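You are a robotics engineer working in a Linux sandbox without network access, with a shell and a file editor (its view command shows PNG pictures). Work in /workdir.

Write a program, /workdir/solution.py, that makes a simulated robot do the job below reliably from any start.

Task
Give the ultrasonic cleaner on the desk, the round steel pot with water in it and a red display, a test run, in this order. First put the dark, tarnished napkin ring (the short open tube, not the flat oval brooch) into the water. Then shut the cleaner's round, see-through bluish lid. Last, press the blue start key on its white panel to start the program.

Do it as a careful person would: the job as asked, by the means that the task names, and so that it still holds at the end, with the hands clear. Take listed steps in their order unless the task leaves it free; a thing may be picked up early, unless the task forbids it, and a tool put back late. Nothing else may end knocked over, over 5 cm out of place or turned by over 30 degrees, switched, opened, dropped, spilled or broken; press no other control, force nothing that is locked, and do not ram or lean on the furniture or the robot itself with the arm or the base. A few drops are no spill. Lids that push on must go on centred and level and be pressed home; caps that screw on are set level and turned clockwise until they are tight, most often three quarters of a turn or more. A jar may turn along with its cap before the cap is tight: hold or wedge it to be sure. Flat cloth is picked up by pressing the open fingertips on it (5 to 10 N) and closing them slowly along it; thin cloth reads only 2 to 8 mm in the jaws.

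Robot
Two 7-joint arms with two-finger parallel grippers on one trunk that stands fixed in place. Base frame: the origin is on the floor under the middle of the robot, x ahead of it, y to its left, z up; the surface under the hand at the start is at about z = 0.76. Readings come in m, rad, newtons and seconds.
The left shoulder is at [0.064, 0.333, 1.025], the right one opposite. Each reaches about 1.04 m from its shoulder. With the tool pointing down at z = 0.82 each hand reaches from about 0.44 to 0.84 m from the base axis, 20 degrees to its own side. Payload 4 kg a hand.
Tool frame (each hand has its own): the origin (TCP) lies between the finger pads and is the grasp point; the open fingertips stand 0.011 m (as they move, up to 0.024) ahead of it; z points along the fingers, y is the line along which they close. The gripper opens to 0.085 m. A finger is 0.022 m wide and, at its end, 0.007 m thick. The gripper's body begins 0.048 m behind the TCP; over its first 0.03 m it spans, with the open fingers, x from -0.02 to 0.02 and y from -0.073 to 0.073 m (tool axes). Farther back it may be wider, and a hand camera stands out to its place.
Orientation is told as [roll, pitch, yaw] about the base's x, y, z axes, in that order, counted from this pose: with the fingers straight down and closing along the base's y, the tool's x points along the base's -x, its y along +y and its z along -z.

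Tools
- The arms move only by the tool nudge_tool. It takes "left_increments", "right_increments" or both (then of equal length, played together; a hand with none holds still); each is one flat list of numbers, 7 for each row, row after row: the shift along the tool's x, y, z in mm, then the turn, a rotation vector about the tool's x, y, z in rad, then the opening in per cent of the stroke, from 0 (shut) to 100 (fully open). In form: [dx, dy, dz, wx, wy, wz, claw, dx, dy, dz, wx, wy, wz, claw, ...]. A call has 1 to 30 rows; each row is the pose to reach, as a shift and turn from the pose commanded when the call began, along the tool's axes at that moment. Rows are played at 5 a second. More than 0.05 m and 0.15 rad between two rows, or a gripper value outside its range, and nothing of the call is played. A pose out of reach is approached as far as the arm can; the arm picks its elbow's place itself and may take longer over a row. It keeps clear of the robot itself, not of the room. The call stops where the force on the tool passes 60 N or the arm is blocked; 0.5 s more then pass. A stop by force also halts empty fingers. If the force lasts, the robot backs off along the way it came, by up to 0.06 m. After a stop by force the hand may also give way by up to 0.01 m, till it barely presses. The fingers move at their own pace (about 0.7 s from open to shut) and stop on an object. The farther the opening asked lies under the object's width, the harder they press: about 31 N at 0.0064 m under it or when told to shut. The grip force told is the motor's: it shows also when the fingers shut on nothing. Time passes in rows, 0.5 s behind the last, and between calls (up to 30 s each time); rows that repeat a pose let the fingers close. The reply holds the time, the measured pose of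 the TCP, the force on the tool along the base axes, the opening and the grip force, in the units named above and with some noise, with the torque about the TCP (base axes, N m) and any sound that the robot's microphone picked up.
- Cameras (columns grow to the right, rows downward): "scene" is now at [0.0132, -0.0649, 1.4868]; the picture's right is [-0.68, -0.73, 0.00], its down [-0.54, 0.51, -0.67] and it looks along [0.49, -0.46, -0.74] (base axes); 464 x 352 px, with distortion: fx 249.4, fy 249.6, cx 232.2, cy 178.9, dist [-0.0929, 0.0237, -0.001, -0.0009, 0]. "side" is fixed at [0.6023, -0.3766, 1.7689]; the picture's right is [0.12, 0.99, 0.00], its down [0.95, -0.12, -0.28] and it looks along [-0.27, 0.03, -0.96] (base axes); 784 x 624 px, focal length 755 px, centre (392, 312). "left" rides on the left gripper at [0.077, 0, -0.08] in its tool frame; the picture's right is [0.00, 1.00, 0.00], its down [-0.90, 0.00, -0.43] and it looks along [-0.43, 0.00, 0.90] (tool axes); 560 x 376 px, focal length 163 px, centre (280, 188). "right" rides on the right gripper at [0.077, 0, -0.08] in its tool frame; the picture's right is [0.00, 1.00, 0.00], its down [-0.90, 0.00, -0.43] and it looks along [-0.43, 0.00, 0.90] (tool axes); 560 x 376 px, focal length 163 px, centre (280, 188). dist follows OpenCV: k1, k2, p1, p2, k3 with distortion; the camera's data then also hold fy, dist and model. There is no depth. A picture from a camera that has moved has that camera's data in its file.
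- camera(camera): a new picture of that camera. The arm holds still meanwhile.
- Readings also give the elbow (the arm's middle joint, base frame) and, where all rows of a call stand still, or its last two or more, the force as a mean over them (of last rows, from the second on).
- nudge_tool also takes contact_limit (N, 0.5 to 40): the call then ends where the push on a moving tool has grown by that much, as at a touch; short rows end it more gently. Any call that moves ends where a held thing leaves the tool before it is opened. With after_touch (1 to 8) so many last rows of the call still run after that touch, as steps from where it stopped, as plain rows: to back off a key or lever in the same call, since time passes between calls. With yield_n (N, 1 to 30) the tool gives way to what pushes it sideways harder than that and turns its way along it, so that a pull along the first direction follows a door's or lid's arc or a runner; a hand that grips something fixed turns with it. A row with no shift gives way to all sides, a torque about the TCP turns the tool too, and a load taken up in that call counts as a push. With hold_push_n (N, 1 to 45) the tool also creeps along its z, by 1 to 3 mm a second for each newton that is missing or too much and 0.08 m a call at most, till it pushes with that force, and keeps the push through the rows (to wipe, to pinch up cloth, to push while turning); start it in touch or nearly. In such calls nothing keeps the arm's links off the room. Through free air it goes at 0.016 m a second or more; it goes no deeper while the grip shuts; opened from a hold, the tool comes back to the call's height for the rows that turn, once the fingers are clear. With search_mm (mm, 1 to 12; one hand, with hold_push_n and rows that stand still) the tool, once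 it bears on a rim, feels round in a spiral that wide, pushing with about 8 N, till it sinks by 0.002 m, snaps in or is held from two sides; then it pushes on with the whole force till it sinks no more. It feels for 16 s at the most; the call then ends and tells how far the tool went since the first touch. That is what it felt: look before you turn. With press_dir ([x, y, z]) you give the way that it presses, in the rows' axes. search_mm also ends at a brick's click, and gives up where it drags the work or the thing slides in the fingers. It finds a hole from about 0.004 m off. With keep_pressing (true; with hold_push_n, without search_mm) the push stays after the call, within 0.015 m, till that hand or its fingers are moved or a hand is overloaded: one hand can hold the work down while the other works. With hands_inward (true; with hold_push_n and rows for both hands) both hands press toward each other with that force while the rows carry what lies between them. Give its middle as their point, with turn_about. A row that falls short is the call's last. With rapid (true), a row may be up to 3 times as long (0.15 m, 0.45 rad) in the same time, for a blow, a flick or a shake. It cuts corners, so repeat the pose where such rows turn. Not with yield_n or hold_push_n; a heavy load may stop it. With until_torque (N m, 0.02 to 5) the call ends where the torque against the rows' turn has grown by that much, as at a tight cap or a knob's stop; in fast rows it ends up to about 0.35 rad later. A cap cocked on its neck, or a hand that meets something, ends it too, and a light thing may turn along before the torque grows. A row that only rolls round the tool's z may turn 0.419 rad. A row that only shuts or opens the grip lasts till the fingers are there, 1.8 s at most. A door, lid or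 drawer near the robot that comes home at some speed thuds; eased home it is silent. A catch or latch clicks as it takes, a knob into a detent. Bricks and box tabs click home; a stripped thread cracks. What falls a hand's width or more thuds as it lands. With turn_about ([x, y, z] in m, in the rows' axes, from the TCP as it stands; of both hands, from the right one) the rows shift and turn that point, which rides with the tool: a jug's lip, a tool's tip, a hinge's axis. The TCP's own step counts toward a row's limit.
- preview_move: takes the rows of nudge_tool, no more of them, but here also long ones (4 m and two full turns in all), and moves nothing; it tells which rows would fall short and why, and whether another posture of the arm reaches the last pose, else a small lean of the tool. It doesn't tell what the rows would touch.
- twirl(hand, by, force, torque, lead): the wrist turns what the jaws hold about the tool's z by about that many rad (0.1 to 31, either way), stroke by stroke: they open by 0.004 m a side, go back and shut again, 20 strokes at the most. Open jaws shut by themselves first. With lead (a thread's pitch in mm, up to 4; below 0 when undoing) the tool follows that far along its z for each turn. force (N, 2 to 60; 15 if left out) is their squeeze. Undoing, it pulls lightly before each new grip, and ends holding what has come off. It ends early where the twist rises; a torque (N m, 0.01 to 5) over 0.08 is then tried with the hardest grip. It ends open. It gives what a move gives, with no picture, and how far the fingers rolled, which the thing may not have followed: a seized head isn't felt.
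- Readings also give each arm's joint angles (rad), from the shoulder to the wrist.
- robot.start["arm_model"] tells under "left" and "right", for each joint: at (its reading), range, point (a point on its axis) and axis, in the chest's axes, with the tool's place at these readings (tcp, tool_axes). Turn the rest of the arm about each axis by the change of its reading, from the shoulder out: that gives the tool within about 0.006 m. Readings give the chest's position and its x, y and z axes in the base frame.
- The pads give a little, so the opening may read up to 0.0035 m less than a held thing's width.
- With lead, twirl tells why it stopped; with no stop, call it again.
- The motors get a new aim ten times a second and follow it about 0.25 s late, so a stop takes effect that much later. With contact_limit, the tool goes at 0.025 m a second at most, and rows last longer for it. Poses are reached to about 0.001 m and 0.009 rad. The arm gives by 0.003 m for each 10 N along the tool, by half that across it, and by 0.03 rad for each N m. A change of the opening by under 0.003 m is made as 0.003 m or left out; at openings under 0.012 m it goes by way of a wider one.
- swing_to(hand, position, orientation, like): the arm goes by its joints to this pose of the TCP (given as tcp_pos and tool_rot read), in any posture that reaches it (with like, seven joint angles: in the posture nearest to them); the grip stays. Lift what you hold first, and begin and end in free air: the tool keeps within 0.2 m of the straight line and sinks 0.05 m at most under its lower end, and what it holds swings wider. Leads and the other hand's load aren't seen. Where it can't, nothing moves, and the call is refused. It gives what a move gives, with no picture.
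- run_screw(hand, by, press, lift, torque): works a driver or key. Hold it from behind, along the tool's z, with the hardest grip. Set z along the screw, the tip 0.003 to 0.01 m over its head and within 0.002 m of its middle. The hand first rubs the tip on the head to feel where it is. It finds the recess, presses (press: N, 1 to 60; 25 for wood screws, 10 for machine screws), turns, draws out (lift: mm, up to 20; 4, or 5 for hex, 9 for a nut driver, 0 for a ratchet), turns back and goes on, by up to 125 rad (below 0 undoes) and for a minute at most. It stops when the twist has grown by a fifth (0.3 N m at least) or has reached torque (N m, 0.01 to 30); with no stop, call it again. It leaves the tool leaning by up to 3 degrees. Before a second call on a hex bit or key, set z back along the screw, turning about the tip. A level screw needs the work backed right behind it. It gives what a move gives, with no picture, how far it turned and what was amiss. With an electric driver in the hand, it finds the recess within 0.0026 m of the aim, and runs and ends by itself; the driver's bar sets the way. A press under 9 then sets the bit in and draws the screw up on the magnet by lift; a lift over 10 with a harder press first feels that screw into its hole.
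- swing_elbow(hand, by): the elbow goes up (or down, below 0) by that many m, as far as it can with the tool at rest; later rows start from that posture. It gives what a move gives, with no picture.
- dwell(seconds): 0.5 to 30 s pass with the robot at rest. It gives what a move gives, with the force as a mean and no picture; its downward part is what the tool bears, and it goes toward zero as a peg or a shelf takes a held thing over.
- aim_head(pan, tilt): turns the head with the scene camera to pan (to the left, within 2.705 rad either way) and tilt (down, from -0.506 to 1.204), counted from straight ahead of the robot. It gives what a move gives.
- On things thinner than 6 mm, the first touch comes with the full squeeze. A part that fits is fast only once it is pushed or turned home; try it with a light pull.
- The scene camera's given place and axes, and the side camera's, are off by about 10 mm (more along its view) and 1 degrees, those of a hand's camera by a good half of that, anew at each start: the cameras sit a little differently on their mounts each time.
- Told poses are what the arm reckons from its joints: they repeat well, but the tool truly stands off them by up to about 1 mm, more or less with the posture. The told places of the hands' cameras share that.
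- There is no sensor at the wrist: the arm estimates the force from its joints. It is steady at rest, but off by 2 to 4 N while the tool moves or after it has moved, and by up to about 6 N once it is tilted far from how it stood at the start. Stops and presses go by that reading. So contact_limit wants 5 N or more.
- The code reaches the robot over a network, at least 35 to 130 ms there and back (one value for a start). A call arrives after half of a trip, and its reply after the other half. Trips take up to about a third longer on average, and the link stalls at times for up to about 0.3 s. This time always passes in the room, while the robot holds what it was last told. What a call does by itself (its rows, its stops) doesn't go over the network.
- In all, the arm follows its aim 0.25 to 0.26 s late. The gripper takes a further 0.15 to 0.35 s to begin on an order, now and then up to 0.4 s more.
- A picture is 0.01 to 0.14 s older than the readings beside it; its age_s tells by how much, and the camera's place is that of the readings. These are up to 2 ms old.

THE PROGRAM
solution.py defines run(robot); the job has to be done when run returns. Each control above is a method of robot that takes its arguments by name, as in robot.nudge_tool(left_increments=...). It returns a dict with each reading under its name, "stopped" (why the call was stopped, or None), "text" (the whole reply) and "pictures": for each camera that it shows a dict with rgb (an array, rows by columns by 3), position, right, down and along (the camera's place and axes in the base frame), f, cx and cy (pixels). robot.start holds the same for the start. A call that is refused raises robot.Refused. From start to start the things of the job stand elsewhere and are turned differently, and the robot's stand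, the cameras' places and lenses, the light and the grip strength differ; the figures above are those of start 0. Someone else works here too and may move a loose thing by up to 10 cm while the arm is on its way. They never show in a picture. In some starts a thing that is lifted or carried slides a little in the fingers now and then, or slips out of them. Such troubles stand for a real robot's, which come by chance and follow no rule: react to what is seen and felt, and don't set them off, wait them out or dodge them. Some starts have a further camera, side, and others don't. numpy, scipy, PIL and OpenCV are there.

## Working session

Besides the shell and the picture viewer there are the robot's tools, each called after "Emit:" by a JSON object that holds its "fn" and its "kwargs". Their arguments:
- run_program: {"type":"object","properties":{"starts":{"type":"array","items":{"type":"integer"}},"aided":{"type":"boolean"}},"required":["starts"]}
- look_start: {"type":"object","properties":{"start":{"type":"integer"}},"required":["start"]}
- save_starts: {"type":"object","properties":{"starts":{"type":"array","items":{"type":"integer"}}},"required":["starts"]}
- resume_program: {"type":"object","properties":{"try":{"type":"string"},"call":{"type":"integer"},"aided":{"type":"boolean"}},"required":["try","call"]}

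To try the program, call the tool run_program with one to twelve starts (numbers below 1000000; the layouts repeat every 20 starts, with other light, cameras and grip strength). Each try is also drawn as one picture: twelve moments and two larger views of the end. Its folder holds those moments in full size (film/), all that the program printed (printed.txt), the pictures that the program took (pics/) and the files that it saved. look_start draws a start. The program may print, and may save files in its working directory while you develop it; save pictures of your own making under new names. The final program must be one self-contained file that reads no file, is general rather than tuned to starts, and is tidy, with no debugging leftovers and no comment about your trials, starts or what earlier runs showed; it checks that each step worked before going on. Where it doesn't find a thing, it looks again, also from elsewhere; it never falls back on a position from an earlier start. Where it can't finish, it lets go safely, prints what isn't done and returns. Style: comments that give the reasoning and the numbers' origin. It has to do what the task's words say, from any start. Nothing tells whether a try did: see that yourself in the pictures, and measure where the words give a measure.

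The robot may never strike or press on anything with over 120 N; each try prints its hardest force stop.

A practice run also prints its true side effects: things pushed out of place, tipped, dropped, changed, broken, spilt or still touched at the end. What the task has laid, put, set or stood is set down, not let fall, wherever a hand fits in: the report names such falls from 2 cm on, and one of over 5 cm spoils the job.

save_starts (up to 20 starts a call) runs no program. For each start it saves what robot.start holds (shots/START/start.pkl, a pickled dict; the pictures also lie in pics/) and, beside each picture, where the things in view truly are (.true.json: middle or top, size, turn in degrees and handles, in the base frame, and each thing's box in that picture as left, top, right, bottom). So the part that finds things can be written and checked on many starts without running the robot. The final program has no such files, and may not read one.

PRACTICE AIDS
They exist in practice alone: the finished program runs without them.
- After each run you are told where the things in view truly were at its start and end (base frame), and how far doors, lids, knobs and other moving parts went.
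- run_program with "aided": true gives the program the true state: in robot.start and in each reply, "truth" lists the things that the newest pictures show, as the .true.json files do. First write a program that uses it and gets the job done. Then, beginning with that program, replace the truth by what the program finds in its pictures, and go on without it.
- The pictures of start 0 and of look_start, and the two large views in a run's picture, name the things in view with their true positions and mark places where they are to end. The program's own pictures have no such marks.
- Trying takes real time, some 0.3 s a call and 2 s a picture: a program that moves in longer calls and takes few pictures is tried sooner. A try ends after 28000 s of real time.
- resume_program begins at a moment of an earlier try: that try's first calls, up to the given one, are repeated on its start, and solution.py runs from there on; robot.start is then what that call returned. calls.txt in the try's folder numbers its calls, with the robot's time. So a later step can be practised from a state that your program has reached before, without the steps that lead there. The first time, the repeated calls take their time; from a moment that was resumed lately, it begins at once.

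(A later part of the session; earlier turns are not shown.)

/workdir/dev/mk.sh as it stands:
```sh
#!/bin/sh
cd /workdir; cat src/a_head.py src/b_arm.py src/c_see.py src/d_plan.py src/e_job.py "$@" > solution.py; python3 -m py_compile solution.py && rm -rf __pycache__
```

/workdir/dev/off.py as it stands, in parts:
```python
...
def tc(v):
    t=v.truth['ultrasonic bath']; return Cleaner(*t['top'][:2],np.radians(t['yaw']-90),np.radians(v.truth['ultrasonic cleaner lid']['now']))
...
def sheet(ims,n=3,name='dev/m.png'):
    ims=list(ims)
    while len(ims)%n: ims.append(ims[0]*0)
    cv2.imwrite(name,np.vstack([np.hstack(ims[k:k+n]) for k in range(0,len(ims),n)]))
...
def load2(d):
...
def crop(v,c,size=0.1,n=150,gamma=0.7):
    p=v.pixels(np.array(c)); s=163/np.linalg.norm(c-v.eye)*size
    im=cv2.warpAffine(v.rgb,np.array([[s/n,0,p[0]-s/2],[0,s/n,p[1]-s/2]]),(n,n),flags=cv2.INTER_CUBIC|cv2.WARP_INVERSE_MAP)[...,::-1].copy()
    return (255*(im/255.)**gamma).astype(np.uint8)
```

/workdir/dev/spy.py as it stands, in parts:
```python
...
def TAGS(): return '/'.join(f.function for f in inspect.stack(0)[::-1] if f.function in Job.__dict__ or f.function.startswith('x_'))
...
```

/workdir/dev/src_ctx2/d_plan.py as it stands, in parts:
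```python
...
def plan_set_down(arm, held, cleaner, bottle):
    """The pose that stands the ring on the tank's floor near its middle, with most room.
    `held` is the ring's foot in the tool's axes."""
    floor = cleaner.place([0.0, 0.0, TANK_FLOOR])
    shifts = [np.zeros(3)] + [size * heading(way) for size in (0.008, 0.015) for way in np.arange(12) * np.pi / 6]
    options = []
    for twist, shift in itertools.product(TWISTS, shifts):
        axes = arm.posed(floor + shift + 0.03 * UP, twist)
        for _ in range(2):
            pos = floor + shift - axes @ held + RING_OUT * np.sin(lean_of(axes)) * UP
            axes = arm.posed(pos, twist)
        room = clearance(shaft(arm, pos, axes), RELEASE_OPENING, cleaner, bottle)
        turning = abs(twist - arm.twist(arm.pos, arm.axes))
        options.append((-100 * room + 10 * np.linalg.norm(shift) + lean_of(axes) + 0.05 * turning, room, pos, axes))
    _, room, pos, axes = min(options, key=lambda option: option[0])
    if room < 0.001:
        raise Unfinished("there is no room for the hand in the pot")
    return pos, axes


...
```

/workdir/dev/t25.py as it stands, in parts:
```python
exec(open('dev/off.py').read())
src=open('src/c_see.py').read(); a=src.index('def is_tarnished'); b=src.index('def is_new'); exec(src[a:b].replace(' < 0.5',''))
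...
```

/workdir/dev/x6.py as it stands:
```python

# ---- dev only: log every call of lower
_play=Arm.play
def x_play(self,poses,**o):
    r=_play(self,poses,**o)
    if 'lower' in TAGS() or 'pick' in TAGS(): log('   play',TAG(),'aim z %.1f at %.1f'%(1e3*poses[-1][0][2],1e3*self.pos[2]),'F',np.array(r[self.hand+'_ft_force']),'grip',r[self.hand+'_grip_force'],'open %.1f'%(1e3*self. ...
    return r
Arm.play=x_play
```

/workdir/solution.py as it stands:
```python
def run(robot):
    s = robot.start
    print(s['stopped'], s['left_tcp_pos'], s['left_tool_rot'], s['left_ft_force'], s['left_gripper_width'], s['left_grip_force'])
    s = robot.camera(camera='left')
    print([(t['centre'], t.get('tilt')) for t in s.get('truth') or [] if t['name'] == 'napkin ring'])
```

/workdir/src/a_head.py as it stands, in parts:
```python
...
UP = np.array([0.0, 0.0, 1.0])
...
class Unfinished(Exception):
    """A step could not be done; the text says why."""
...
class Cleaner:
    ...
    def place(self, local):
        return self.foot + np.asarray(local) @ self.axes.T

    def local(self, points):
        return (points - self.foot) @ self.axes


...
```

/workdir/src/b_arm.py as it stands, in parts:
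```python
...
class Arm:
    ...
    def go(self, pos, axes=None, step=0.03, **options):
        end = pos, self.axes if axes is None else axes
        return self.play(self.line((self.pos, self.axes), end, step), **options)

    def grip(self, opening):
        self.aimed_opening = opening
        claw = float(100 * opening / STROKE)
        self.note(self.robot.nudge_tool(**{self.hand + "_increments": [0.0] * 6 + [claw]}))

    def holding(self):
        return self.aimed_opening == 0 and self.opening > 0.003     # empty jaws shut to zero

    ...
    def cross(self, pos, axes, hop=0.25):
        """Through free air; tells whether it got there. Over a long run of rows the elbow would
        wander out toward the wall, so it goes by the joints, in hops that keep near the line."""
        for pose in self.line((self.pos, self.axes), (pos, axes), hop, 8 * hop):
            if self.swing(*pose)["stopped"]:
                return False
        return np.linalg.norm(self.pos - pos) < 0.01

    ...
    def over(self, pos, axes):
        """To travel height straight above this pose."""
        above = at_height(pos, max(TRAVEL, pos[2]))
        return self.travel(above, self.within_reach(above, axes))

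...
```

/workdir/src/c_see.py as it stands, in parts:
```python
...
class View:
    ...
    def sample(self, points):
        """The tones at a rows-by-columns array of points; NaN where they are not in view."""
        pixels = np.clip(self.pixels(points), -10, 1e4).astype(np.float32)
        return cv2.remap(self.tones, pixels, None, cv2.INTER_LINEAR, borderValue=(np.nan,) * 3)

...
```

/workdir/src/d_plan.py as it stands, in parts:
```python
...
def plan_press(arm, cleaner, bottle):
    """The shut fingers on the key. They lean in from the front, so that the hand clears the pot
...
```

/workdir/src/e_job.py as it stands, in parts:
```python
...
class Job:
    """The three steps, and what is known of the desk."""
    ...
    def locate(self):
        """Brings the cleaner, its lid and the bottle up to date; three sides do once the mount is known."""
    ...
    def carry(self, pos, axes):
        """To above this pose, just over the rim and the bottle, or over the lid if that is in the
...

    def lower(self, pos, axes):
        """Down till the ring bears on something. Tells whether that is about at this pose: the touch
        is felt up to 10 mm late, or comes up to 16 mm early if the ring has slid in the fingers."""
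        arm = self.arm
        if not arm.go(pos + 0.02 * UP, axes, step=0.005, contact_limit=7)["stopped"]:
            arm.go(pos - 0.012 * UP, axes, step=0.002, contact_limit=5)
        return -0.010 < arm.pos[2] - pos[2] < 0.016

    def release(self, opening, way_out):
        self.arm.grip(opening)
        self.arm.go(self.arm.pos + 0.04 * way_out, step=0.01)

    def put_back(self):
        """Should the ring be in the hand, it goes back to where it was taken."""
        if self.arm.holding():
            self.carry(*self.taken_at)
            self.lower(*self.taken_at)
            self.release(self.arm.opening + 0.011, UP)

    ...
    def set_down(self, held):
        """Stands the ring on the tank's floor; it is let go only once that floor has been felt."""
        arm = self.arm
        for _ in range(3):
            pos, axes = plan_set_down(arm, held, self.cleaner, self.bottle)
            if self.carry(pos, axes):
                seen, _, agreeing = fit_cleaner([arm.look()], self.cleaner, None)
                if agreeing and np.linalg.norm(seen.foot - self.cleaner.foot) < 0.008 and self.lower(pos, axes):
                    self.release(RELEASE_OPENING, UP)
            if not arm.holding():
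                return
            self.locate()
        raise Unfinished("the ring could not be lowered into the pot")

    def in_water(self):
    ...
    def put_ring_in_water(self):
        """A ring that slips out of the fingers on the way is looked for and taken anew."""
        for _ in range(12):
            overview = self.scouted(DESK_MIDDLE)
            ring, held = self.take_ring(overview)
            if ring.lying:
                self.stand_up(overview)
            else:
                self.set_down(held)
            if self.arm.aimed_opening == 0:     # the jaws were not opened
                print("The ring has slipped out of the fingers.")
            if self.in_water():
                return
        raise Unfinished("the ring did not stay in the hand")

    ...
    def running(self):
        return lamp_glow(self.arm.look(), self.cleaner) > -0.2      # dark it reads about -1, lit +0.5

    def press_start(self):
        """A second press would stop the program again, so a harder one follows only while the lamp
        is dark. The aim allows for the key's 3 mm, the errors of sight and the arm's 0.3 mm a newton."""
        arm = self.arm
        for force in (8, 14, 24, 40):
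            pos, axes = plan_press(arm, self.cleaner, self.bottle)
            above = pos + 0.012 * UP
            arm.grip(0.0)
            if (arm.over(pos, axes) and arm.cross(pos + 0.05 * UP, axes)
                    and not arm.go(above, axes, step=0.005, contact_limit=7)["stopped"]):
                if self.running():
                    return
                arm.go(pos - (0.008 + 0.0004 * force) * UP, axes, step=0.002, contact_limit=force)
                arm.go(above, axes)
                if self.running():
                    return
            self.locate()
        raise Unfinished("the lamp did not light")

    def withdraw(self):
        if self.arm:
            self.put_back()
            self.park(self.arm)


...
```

Emit:
{"fn": "resume_program", "kwargs": {"try": "022_start211", "call": 69, "aided": true}}

```text
start 211: the program ran to its end; ended at 144 s after 1 calls; force stops 0; side effects: napkin ring is still touched; picture: runs/027_start211/film.png
truly, at the start (base frame, m): napkin ring middle [0.37, 0.165, 0.773], turned -137.0 degrees; ultrasonic bath top [0.696, -0.045, 0.825], turned -135.0 degrees; ultrasonic cleaner lid middle [0.756, -0.105, 0.954], turned to 105.0 degrees (shut 0.0, open 105.0); ultrasonic cleaner start key middle [0.618, -0.013, 0.823], slid to -0.0 (shut 0.0, open 0.003); silver cleaner cap middle [0.537, -0.091, 0.881], turned -135.0 degrees; brooch middle [0.512, 0.054, 0.767], turned 135.0 degrees; silver cleaner bottle middle [0.537, -0.091, 0.823], turned -135.0 degrees
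truly, at the end (base frame, m): napkin ring middle [0.69, -0.047, 0.93], turned 172.0 degrees; ultrasonic bath top [0.696, -0.045, 0.825], turned -135.0 degrees; ultrasonic cleaner lid middle [0.756, -0.105, 0.954], turned to 105.0 degrees (shut 0.0, open 105.0); ultrasonic cleaner start key middle [0.618, -0.013, 0.823], slid to -0.0 (shut 0.0, open 0.003); ultrasonic cleaner middle [0.684, -0.034, 0.823], turned -135.0 degrees; silver cleaner cap middle [0.537, -0.091, 0.881], turned -135.0 degrees; ultrasonic cleaner plug middle [0.829, -0.178, 0.827], turned -135.0 degrees; ultrasonic cleaner cord middle [0.78, -0.138, 0.769]; silver cleaner bottle middle [0.537, -0.091, 0.823], turned -135.0 degrees; brooch middle [0.512, 0.054, 0.767], turned 135.0 degrees; cell charger middle [0.89, 0.128, 0.774], turned -135.0 degrees; cell charger plug middle [1.013, 0.006, 0.827], turned -135.0 degrees; rechargeable cell middle [0.747, 0.232, 0.77], turned -135.0 degrees; cell charger cord middle [0.982, 0.045, 0.769]; cell tray middle [0.767, 0.252, 0.764], turned -135.0 degrees; rechargeable cell middle [0.788, 0.273, 0.77], turned -135.0 degrees
truly, parts that move: ultrasonic cleaner lid turns from 0 (shut) to 105 (open) degrees: 105 at the start, 105 to 105 on the way, 105 at the end; ultrasonic cleaner start key slides from 0 (shut) to 3 (open) mm: -0 at the start, -0 to -0 on the way, -0 at the end; desk right side top drawer slides from 0 (shut) to 449 (open) mm: 0 at the start, 0 to 0 on the way, 0 at the end
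None [0.7033, -0.0515, 0.9503] [-0.22, 0.058, 1.288] [3.4, 1.8, -2.0] 0.0068 42.6
[([0.69, -0.047, 0.93], 13)]
```

```bash
cd /workdir && python3 - <<'E'
p='src/e_job.py'; s=open(p).read()
a=s.index('    def lower(self'); b=s.index('    def release(self')
s=s[:a]+'''    def lower(self, pos, axes):
        """Down till the ring, or the fingertips beside it, bear on something. Tells whether that is about
        at this pose: the ring may have slid in the fingers, either way, by the 17 mm that they hold."""
        arm = self.arm
        touched = (arm.go(pos + 0.02 * UP, axes, step=0.005, contact_limit=7)["stopped"]
                   or arm.go(pos - 0.022 * UP, axes, step=0.002, contact_limit=5)["stopped"])
        return touched and -0.021 < arm.pos[2] - pos[2] < 0.017

'''+s[b:]
old='''        if self.arm.holding():
            self.carry(*self.taken_at)
            self.lower(*self.taken_at)
'''
new='''        if self.arm.holding() and self.carry(*self.taken_at):
            self.lower(*self.taken_at)
'''
assert s.count(old)==1; s=s.replace(old,new)
old='''        for _ in range(3):
            pos, axes = plan_set_down'''
new='''        for _ in range(2):
            pos, axes = plan_set_down'''
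assert s.count(old)==1; s=s.replace(old,new)
old='''        raise Unfinished("the ring could not be lowered into the pot")
'''
new='''        print("The ring would not go down into the pot; taking it anew.")
        self.put_back()
'''
assert s.count(old)==1; s=s.replace(old,new)
old='''            if self.arm.aimed_opening == 0:     # the jaws were not opened
'''
new='''            if self.arm.aimed_opening == 0 and not self.arm.holding():
'''
assert s.count(old)==1; s=s.replace(old,new)
old='''"the ring did not stay in the hand"'''
new='''"the ring could not be brought into the pot"'''
assert s.count(old)==1; s=s.replace(old,new)
open(p,'w').write(s)
E
cat > dev/x7.py <<'E'

# ---- dev only: believe the ring to hang lower / higher than it does, and once refuse the lowering
_sd=Job.set_down; OFF=[0.014]
def x_sd(self,held): return _sd(self,held-np.array([0,0,0.0]))
_lower=Job.lower; REF=[2]
def x_lower(self,pos,axes):
    r=_lower(self,pos,axes)
    if 'set_down' in TAGS() and 'put_back' not in TAGS() and REF[0]>0: REF[0]-=1; return False
    return r
Job.lower=x_lower
# a deep grip: the fingertips end level with the ring's foot, while the plan believes otherwise
_pick=Job.pick
def x_pick(self,ring,cl):
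    global TIP_LIFT
    TIP_LIFT=0.001; h=_pick(self,ring,cl); TIP_LIFT=0.008
    return None if h is None else h+[0,0,0.011]
Job.pick=x_pick
E
dev/mk.sh dev/spy.py dev/x6.py dev/x7.py
```

```text
(no output)
```

Emit:
{"fn": "run_program", "kwargs": {"starts": [211,14,9], "aided": true}}

```text
start 211: the program ran to its end; ended at 398 s after 184 calls; force stops 0; side effects: none; picture: runs/028_start211/film.png
truly, at the start (base frame, m): napkin ring middle [0.37, 0.165, 0.773], turned -137.0 degrees; ultrasonic bath top [0.696, -0.045, 0.825], turned -135.0 degrees; ultrasonic cleaner lid middle [0.756, -0.105, 0.954], turned to 105.0 degrees (shut 0.0, open 105.0); ultrasonic cleaner start key middle [0.618, -0.013, 0.823], slid to -0.0 (shut 0.0, open 0.003); silver cleaner cap middle [0.537, -0.091, 0.881], turned -135.0 degrees; brooch middle [0.512, 0.054, 0.767], turned 135.0 degrees; silver cleaner bottle middle [0.537, -0.091, 0.823], turned -135.0 degrees
truly, at the end (base frame, m): napkin ring middle [0.687, -0.049, 0.838], turned 160.0 degrees; ultrasonic bath top [0.695, -0.045, 0.825], turned -135.0 degrees; ultrasonic cleaner lid middle [0.693, -0.043, 0.89], turned to -0.0 degrees (shut 0.0, open 105.0); ultrasonic cleaner start key middle [0.617, -0.012, 0.823], slid to -0.0 (shut 0.0, open 0.003); silver cleaner cap middle [0.537, -0.091, 0.881], turned -135.0 degrees; silver cleaner bottle middle [0.537, -0.091, 0.823], turned -135.0 degrees
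truly, parts that move: ultrasonic cleaner lid turns from 0 (shut) to 105 (open) degrees: 105 at the start, -0 to 105 on the way, -0 at the end; ultrasonic cleaner start key slides from 0 (shut) to 3 (open) mm: -0 at the start, -0 to 1.8 on the way, -0 at the end; telephone key erase slides from 0 (shut) to 3 (open) mm: -0 at the start, -0 to -0 on the way, -0 at the end; telephone key nine slides from 0 (shut) to 3 (open) mm: -0 at the start, -0 to -0 on the way, -0 at the end; telephone key six slides from 0 (shut) to 3 (open) mm: -0 at the start, -0 to -0 on the way, -0 at the end; telephone key zero slides from 0 (shut) to 3 (open) mm: -0 at the start, -0 to -0 on the way, -0 at the end; telephone key three slides from 0 (shut) to 3 (open) mm: -0 at the start, -0 to -0 on the way, -0 at the end; desk right side top drawer slides from 0 (shut) to 449 (open) mm: 0 at the start, 0 to 0 on the way, 0 at the end
The ring would not go down into the pot; taking it anew.
   #162 [shut_lid/lead_lid/x_play]  ['heard: thud']
   #179 [press_start/x_play] stopped in row 11 (right hand): the force on the tool changed by as mu ['heard: click']
The ring is in the water, the lid is shut and the cleaner is running.

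start 14: the program ran to its end; ended at 837 s after 434 calls; force stops 0; side effects: none; picture: runs/028_start14/film.png
truly, at the start (base frame, m): napkin ring middle [0.549, 0.151, 0.773], turned -91.0 degrees; ultrasonic bath top [0.767, -0.045, 0.825], turned -135.0 degrees; ultrasonic cleaner lid middle [0.827, -0.105, 0.954], turned to 105.0 degrees (shut 0.0, open 105.0); ultrasonic cleaner start key middle [0.689, -0.013, 0.823], slid to -0.0 (shut 0.0, open 0.003); silver cleaner cap middle [0.607, -0.091, 0.881], turned -135.0 degrees
truly, at the end (base frame, m): napkin ring middle [0.772, -0.05, 0.838], turned -56.0 degrees; ultrasonic bath top [0.767, -0.045, 0.825], turned -135.0 degrees; ultrasonic cleaner lid middle [0.765, -0.044, 0.89], turned to -0.0 degrees (shut 0.0, open 105.0); ultrasonic cleaner start key middle [0.689, -0.013, 0.823], slid to -0.0 (shut 0.0, open 0.003); silver cleaner cap middle [0.607, -0.091, 0.881], turned -135.0 degrees; silver cleaner bottle middle [0.607, -0.091, 0.823], turned -135.0 degrees
truly, parts that move: ultrasonic cleaner lid turns from 0 (shut) to 105 (open) degrees: 105 at the start, -0 to 105 on the way, -0 at the end; ultrasonic cleaner start key slides from 0 (shut) to 3 (open) mm: -0 at the start, -0 to -0 on the way, -0 at the end; telephone key erase slides from 0 (shut) to 3 (open) mm: -0 at the start, -0 to -0 on the way, -0 at the end; telephone key nine slides from 0 (shut) to 3 (open) mm: -0 at the start, -0 to -0 on the way, -0 at the end; telephone key six slides from 0 (shut) to 3 (open) mm: -0 at the start, -0 to -0 on the way, -0 at the end; telephone key three slides from 0 (shut) to 3 (open) mm: -0 at the start, -0 to -0 on the way, -0 at the end; desk right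 side top drawer slides from 0 (shut) to 449 (open) mm: 0 at the start, 0 to 0 on the way, 0 at the end; desk right side middle drawer slides from 0 (shut) to 449 (open) mm: 0 at the start, 0 to 0 on the way, 0 at the end
The ring could not be taken where it was seen; looking again.
   #89 [t_ring_in_water/set_down/carry] stopped (left hand): the held thing left the tool; the commanded pose  ['heard: thud']
The ring has slipped out of the fingers.
   #116 [r/take_ring/x_pick/pick/x_play] stopped in row 3 (right hand): the held thing left the tool; the comma []
The ring has slipped out of the fingers.
   #191 [_water/set_down/locate/look_at] stopped (left hand): the held thing left the tool; the commanded pose  ['heard: thud, click']
The ring has slipped out of the fingers.
   #262 [t_ring_in_water/set_down/carry] stopped (left hand): the held thing left the tool; the commanded pose  ['heard: thud']
The ring has slipped out of the fingers.
   #294 [in_water/stand_up/carry/x_play] stopped in row 4 (left hand): the held thing left the tool; the comman []
The ring has slipped out of the fingers.
   [put_ring_in_water/stand_up] REFUSED swing_to it found no way there; nothing moved
   [put_ring_in_water/stand_up] REFUSED swing_to it found no way there; nothing moved
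The ring is in the water, the lid is shut and the cleaner is running.

start 9: the program ran to its end; ended at 299 s after 158 calls; force stops 0; side effects: none; picture: runs/028_start9/film.png
truly, at the start (base frame, m): napkin ring middle [0.507, -0.224, 0.773], turned 78.0 degrees; ultrasonic bath top [0.46, -0.474, 0.825], turned 180.0 degrees; ultrasonic cleaner lid middle [0.46, -0.559, 0.954], turned to 105.0 degrees (shut 0.0, open 105.0); ultrasonic cleaner start key middle [0.428, -0.396, 0.823], slid to -0.0 (shut 0.0, open 0.003); silver cleaner cap middle [0.315, -0.394, 0.881], turned 180.0 degrees; ultrasonic cleaner middle [0.46, -0.458, 0.823], turned 180.0 degrees; ultrasonic cleaner plug middle [0.46, -0.662, 0.827], turned -180.0 degrees; silver cleaner bottle middle [0.315, -0.394, 0.823], turned 180.0 degrees; ultrasonic cleaner cord middle [0.454, -0.599, 0.769]; brooch middle [0.4, -0.274, 0.767], turned 90.0 degrees; cell charger plug middle [0.72, -0.662, 0.827], turned -180.0 degrees; cell charger middle [0.72, -0.489, 0.774], turned 180.0 degrees; rechargeable cell middle [0.693, -0.314, 0.77], turned 180.0 degrees; cell charger cord middle [0.726, -0.612, 0.769]
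truly, at the end (base frame, m): napkin ring middle [0.469, -0.486, 0.838], turned 94.0 degrees; ultrasonic bath top [0.46, -0.474, 0.825], turned -180.0 degrees; ultrasonic cleaner lid middle [0.46, -0.472, 0.89], turned to -0.0 degrees (shut 0.0, open 105.0); ultrasonic cleaner start key middle [0.428, -0.396, 0.823], slid to -0.0 (shut 0.0, open 0.003); silver cleaner cap middle [0.315, -0.394, 0.881], turned 180.0 degrees; brooch middle [0.4, -0.274, 0.767], turned 90.0 degrees; silver cleaner bottle middle [0.315, -0.394, 0.823], turned 180.0 degrees; ultrasonic cleaner middle [0.46, -0.457, 0.823], turned -180.0 degrees
truly, parts that move: ultrasonic cleaner lid turns from 0 (shut) to 105 (open) degrees: 105 at the start, -0 to 105 on the way, -0 at the end; ultrasonic cleaner start key slides from 0 (shut) to 3 (open) mm: -0 at the start, -0 to 2.2 on the way, -0 at the end; telephone key erase slides from 0 (shut) to 3 (open) mm: -0 at the start, -0 to -0 on the way, -0 at the end; telephone key nine slides from 0 (shut) to 3 (open) mm: -0 at the start, -0 to -0 on the way, -0 at the end; telephone key six slides from 0 (shut) to 3 (open) mm: -0 at the start, -0 to -0 on the way, -0 at the end; telephone key zero slides from 0 (shut) to 3 (open) mm: -0 at the start, -0 to -0 on the way, -0 at the end; desk right side top drawer slides from 0 (shut) to 449 (open) mm: 0 at the start, 0 to 0 on the way, 0 at the end
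The ring would not go down into the pot; taking it anew.
   #153 [press_start/x_play] stopped in row 12 (right hand): the force on the tool changed by as mu ['heard: click']
The ring is in the water, the lid is shut and the cleaner is running.
```

```bash
cd /workdir && for s in 211 14 9; do echo == $s; grep -e lower: -e "go into" -e ring_in_water -e "aim z 8[3-6]" runs/028_start$s/log.txt | cut -c1-200 | sed 's/stopped in row.*; the/STOP/'; done
```

```text
== 211
20 cheapest: go into the pot left lean 9 twist -75 room 15.5 loc [ -8.4   0.5 107.6]
   play x_play aim z 845.6 at 856.0 F [1.3 1.9 1.3] grip 42.6 open 7.2 STOP  [0.687, -0.046, 0.841]
21 lower: True dz -11.6 open 7.2
24 cheapest: go into the pot left lean 9 twist -75 room 15.5 loc [ -8.4   0.5 107.6]
   play x_play aim z 845.6 at 850.6 F [ 1.7  1.3 -1.3] grip 41.7 open 6.8 STOP  [0.685, -0.044, 0.848]
25 lower: True dz -17.0 open 6.8
28 lower: True dz -1.2 open 6.8
29 ring_in_water: -0.02
30 ring_in_water: -0.03
31 ring_in_water: -0.02
36 cheapest: go into the pot left lean 9 twist -75 room 15.3 loc [ -8.9   0.5 106.8]
   play x_play aim z 844.8 at 855.9 F [ 0.5  0.8 -0.2] grip 42.8 open 7.2 STOP  [0.687, -0.049, 0.841]
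37 lower: True dz -10.9 open 7.2
38 ring_in_water: 1.00
== 14
25 cheapest: go into the pot left lean 22 twist -90 room 15.2 loc [-17.2  -5.  114.6]
   #89 [t_ring_in_water/set_down/carry] stopped (left hand): the held thing left the tool; the commanded pose  ['heard: thud']
26 ring_in_water: 0.02
27 ring_in_water: 0.00
28 ring_in_water: 0.07
   play x_play aim z 846.7 at 847.2 F [-0.6  0.5  2.6] grip 0.0 open 41.2  [0.686, 0.064, 0.781]
   play x_play aim z 831.3 at 831.4 F [-0.2 -0.1  1.6] grip 21.2 open 0.0 STOP commanded pose is now the [0.692, 0.071, 0.781]
34 ring_in_water: 0.00
35 ring_in_water: 0.00
36 ring_in_water: -0.05
   play x_play aim z 846.6 at 845.9 F [0.3 0.1 1.4] grip 0.0 open 41.2  [0.692, 0.071, 0.781]
   play x_play aim z 832.0 at 832.1 F [-0.6 -0.8  1.8] grip 40.7 open 25.2  [0.69, 0.071, 0.801]
41 lower: True dz 3.6 open 25.2
42 ring_in_water: -0.02
43 ring_in_water: 0.01
44 ring_in_water: -0.04
49 cheapest: go into the pot left lean 22 twist -90 room 14.4 loc [-17.8  -5.7 113.4]
   play x_play aim z 851.4 at 868.2 F [-3.  -0.6  1.8] grip 39.6 open 6.0 STOP  [0.775, -0.051, 0.845]
50 lower: True dz -5.2 open 6.0
53 cheapest: go into the pot left lean 22 twist -90 room 14.4 loc [-17.7  -5.9 113.4]
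54 ring_in_water: -0.01
55 ring_in_water: -0.03
56 ring_in_water: 0.03
   play x_play aim z 847.1 at 848.0 F [-1.7 -1.1 -1.1] grip 0.1 open 41.2  [0.695, 0.178, 0.781]
   play x_play aim z 832.5 at 832.4 F [-1.5 -1.8  0.9] grip 40.6 open 24.8  [0.695, 0.178, 0.801]
61 lower: True dz 0.2 open 24.8
62 ring_in_water: -0.01
63 ring_in_water: -0.02
64 ring_in_water: 0.00
69 cheapest: go into the pot left lean 22 twist -120 room 15.1 loc [-18.3   3.9 112.6]
   #262 [t_ring_in_water/set_down/carry] stopped (left hand): the held thing left the tool; the commanded pose  ['heard: thud']
70 ring_in_water: -0.02
71 ring_in_water: 0.01
72 ring_in_water: -0.00
   play x_play aim z 845.3 at 845.6 F [-3.6 -2.9 -0.1] grip 0.0 open 41.6  [0.829, 0.143, 0.781]
   play x_play aim z 830.9 at 829.5 F [-2.6 -2.2  1. ] grip 41.1 open 25.6  [0.825, 0.142, 0.8]
78 ring_in_water: -0.02
79 ring_in_water: -0.03
80 ring_in_water: 0.01
   play x_play aim z 844.3 at 845.0 F [-4.1 -2.   0.7] grip 0.0 open 41.2  [0.861, 0.148, 0.781]
   [put_ring_in_water/stand_up] REFUSED swing_to it found no way there; nothing moved
   [put_ring_in_water/stand_up] REFUSED swing_to it found no way there; nothing moved
85 lower: True dz 6.0 open 25.6
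86 ring_in_water: -0.00
87 ring_in_water: -0.01
88 ring_in_water: 0.00
93 cheapest: go into the pot left lean 22 twist -120 room 14.9 loc [-18.    4.5 112.5]
   play x_play aim z 850.5 at 862.2 F [-2.5 -1.5  2.4] grip 41.2 open 7.2 STOP  [0.772, -0.049, 0.845]
94 lower: True dz -10.3 open 7.2
97 cheapest: go into the pot left lean 22 twist -120 room 14.9 loc [-17.9   4.6 112.5]
   play x_play aim z 850.5 at 862.2 F [-2.9 -2.2  2.1] grip 41.3 open 7.2 STOP  [0.772, -0.049, 0.845]
98 lower: True dz -10.3 open 7.2
99 ring_in_water: 1.00
== 9
14 cheapest: go into the pot right lean 0 twist -0 room 11.1 loc [  5.    0.5 101.4]
   play x_play aim z 839.4 at 850.3 F [1.9 1.7 2.8] grip 38.6 open 6.7 STOP [0.455, -0.486, 0.838]
15 lower: True dz -11.1 open 6.7
18 cheapest: go into the pot right lean 0 twist -0 room 11.1 loc [  5.    0.5 101.4]
   play x_play aim z 839.4 at 858.3 F [0.4 1.1 0.9] grip 38.2 open 6.0 STOP [0.455, -0.486, 0.838]
19 lower: True dz -3.1 open 6.0
22 lower: True dz 10.8 open 6.0
23 ring_in_water: 0.00
24 ring_in_water: 0.04
25 ring_in_water: -0.03
30 cheapest: go into the pot right lean 0 twist 45 room 12.2 loc [  4.   -0.3 101.9]
   play x_play aim z 839.9 at 853.0 F [-1.3  0.3  1.7] grip 38.0 open 6.0 STOP [0.468, -0.486, 0.838]
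31 lower: True dz -8.9 open 6.0
32 ring_in_water: 0.99
```

```bash
cd /workdir && tail -8 runs/028_start14/log.txt | cut -c1-160; cat > dev/t28.py <<'E'
exec(open('dev/off.py').read())
V=load2('runs/028_start14')
ims=[]
for k in range(len(V)):
    v=V[k]
    if 'ultrasonic bath' not in v.truth: continue
    c=tc(v); p=c.place([0.094,0.0,0.04])
    if c.local(v.eye)[0]>0.2 and np.isfinite(v.sample(p[None,None])).all():
        im=crop(v,p,0.14,130,0.8); cv2.putText(im,str(k),(3,15),0,0.5,(0,255,255)); ims.append(im)
im=crop(V[-1],c.place([0.094,0.0,0.04]),0.14,130,0.8); ims.append(im)
print(len(ims)); sheet(ims,10)
E
python3 dev/t28.py
```

```text
98 lower: True dz -10.3 open 7.2
99 ring_in_water: 1.00
102 fit_cleaner: 9/3 lid 105 shift [3.  0.2] err [ 0.9 -0.2] -0.6
102 grip: 16 -> 17.6
105 fit_cleaner: 9/3 lid 0 shift [3.  0.7] err [ 1.2 -0.4] 0.3
105 cheapest: press the start key right lean 32 twist 108 room 19.4 loc [84.3 35.  92.4]
105 grip: 0 -> 0.0
106 lamp_glow: 0.41
45
```

View /workdir/dev/m.png

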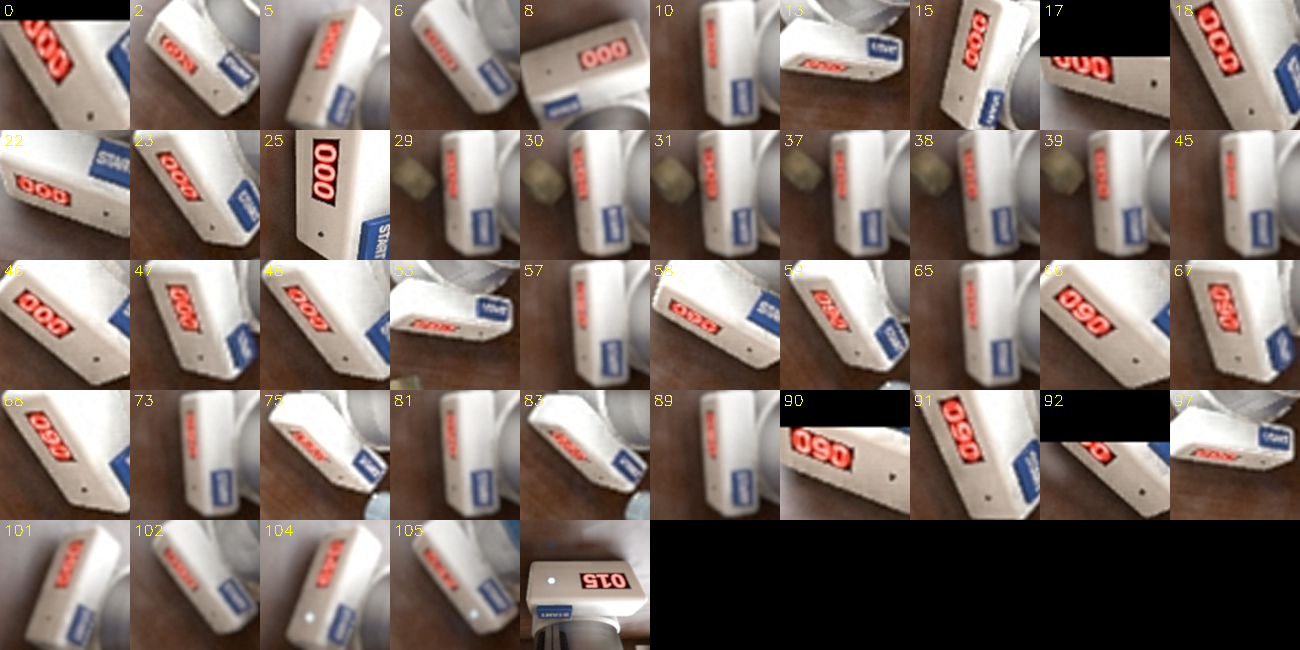

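```bash
cd /workdir && python3 - <<'E'
p='src/e_job.py'; s=open(p).read()
a=s.index('    def press_start(self'); b=s.index('    def withdraw(self')
s=s[:a]+'''    def press_start(self):
        """Done only when the lamp goes from dark to lit under a press, each harder than the last. A
        program that a knock has set going too early is stopped by one press and started by the next.
        The aim allows for the key's 3 mm, the errors of sight and the arm's 0.3 mm a newton."""
        arm = self.arm
        for force in (8, 14, 24, 40, 40):
            pos, axes = plan_press(arm, self.cleaner, self.bottle)
            above = pos + 0.012 * UP
            arm.grip(0.0)
            if (arm.over(pos, axes) and arm.cross(pos + 0.05 * UP, axes)
                    and not arm.go(above, axes, step=0.005, contact_limit=7)["stopped"]):
                early = self.running()
                arm.go(pos - (0.008 + 0.0004 * force) * UP, axes, step=0.002, contact_limit=force)
                arm.go(above, axes)
                if early:
                    print("The program was running too early; starting it anew.")
                elif self.running():
                    return
            self.locate()
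        raise Unfinished("the lamp did not light")

'''+s[b:]
open(p,'w').write(s)
E
cat > dev/x8.py <<'E'

# ---- dev only: the key is pressed once too early
_ps=Job.press_start
def x_ps(self): _ps(self); _ps(self)
Job.press_start=x_ps
E
dev/mk.sh dev/spy.py dev/x8.py
```

```text
(no output)
```

Emit:
{"fn": "run_program", "kwargs": {"starts": [1], "aided": true}}

```text
start 1: the program ran to its end; ended at 244 s after 117 calls; force stops 0; side effects: none; picture: runs/029_start1/film.png
truly, at the start (base frame, m): napkin ring middle [0.595, -0.025, 0.773], turned -124.0 degrees; ultrasonic bath top [0.731, -0.081, 0.825], turned -135.0 degrees; ultrasonic cleaner lid middle [0.791, -0.141, 0.954], turned to 105.0 degrees (shut 0.0, open 105.0); ultrasonic cleaner start key middle [0.653, -0.048, 0.823], slid to -0.0 (shut 0.0, open 0.003); silver cleaner cap middle [0.572, -0.127, 0.881], turned -135.0 degrees; silver cleaner bottle middle [0.572, -0.127, 0.823], turned -135.0 degrees
truly, at the end (base frame, m): napkin ring middle [0.723, -0.096, 0.838], turned -135.0 degrees; ultrasonic bath top [0.731, -0.081, 0.825], turned -135.0 degrees; ultrasonic cleaner lid middle [0.729, -0.079, 0.89], turned to -0.0 degrees (shut 0.0, open 105.0); ultrasonic cleaner start key middle [0.653, -0.048, 0.823], slid to -0.0 (shut 0.0, open 0.003); silver cleaner cap middle [0.572, -0.127, 0.881], turned -135.0 degrees; silver cleaner bottle middle [0.572, -0.127, 0.823], turned -135.0 degrees
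truly, parts that move: ultrasonic cleaner lid turns from 0 (shut) to 105 (open) degrees: 105 at the start, -0 to 105 on the way, -0 at the end; ultrasonic cleaner start key slides from 0 (shut) to 3 (open) mm: -0 at the start, -0 to 2.7 on the way, -0 at the end; desk right side top drawer slides from 0 (shut) to 449 (open) mm: 0 at the start, 0 to 0 on the way, 0 at the end
The program was running too early; starting it anew.
The ring is in the water, the lid is shut and the cleaner is running.
```

```bash
cd /workdir && tail -18 runs/029_start1/log.txt | cut -c1-140; cat > dev/t29.py <<'E'
exec(open('dev/off.py').read())
V=load2('runs/029_start1')
sheet([crop(v,tc(v).place([0.094,0.0,0.04]),0.14,200,0.8) for v in V if v.tag.endswith('running')],6)
E
python3 dev/t29.py
```

```text
19 fit_cleaner: 9/3 lid 105 shift [ 4.  -0.2] err [ 0.9 -0.8] -0.7
19 grip: 16 -> 17.7
22 fit_cleaner: 9/3 lid 0 shift [3.1 0.9] err [ 0.7 -0.2] 0.2
22 cheapest: press the start key right lean 32 twist 109 room 19.4 loc [84.3 35.  92.4]
22 grip: 0 -> 0.0
23 lamp_glow: -1.46
   #87 [press_start] touch ['heard: click']
24 lamp_glow: 0.44
24 cheapest: press the start key right lean 32 twist 109 room 19.4 loc [84.3 35.  92.4]
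24 grip: 0 -> 0.0
25 lamp_glow: 0.43
   #96 [press_start] touch ['heard: click']
28 fit_cleaner: 9/3 lid 0 shift [2.9 0.8] err [ 0.9 -0.3] 0.2
28 cheapest: press the start key right lean 32 twist 109 room 19.4 loc [84.3 35.  92.4]
28 grip: 0 -> 0.0
29 lamp_glow: -1.46
   #112 [press_start] touch ['heard: click']
30 lamp_glow: 0.43
```

View /workdir/dev/m.png

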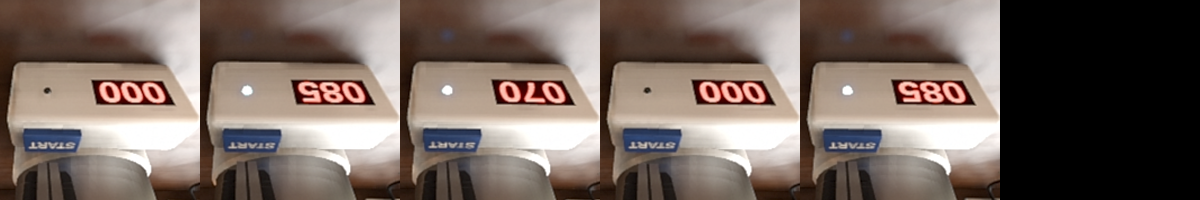

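```bash
cd /workdir && dev/mk.sh && awk 'length>120' solution.py; wc solution.py; grep -n -i "spy\|truth\|debug\|savez\|imwrite" solution.py; python3 -c "import ast;ast.parse(open('solution.py').read())"
```

```text
 1150  7258 57218 solution.py
```

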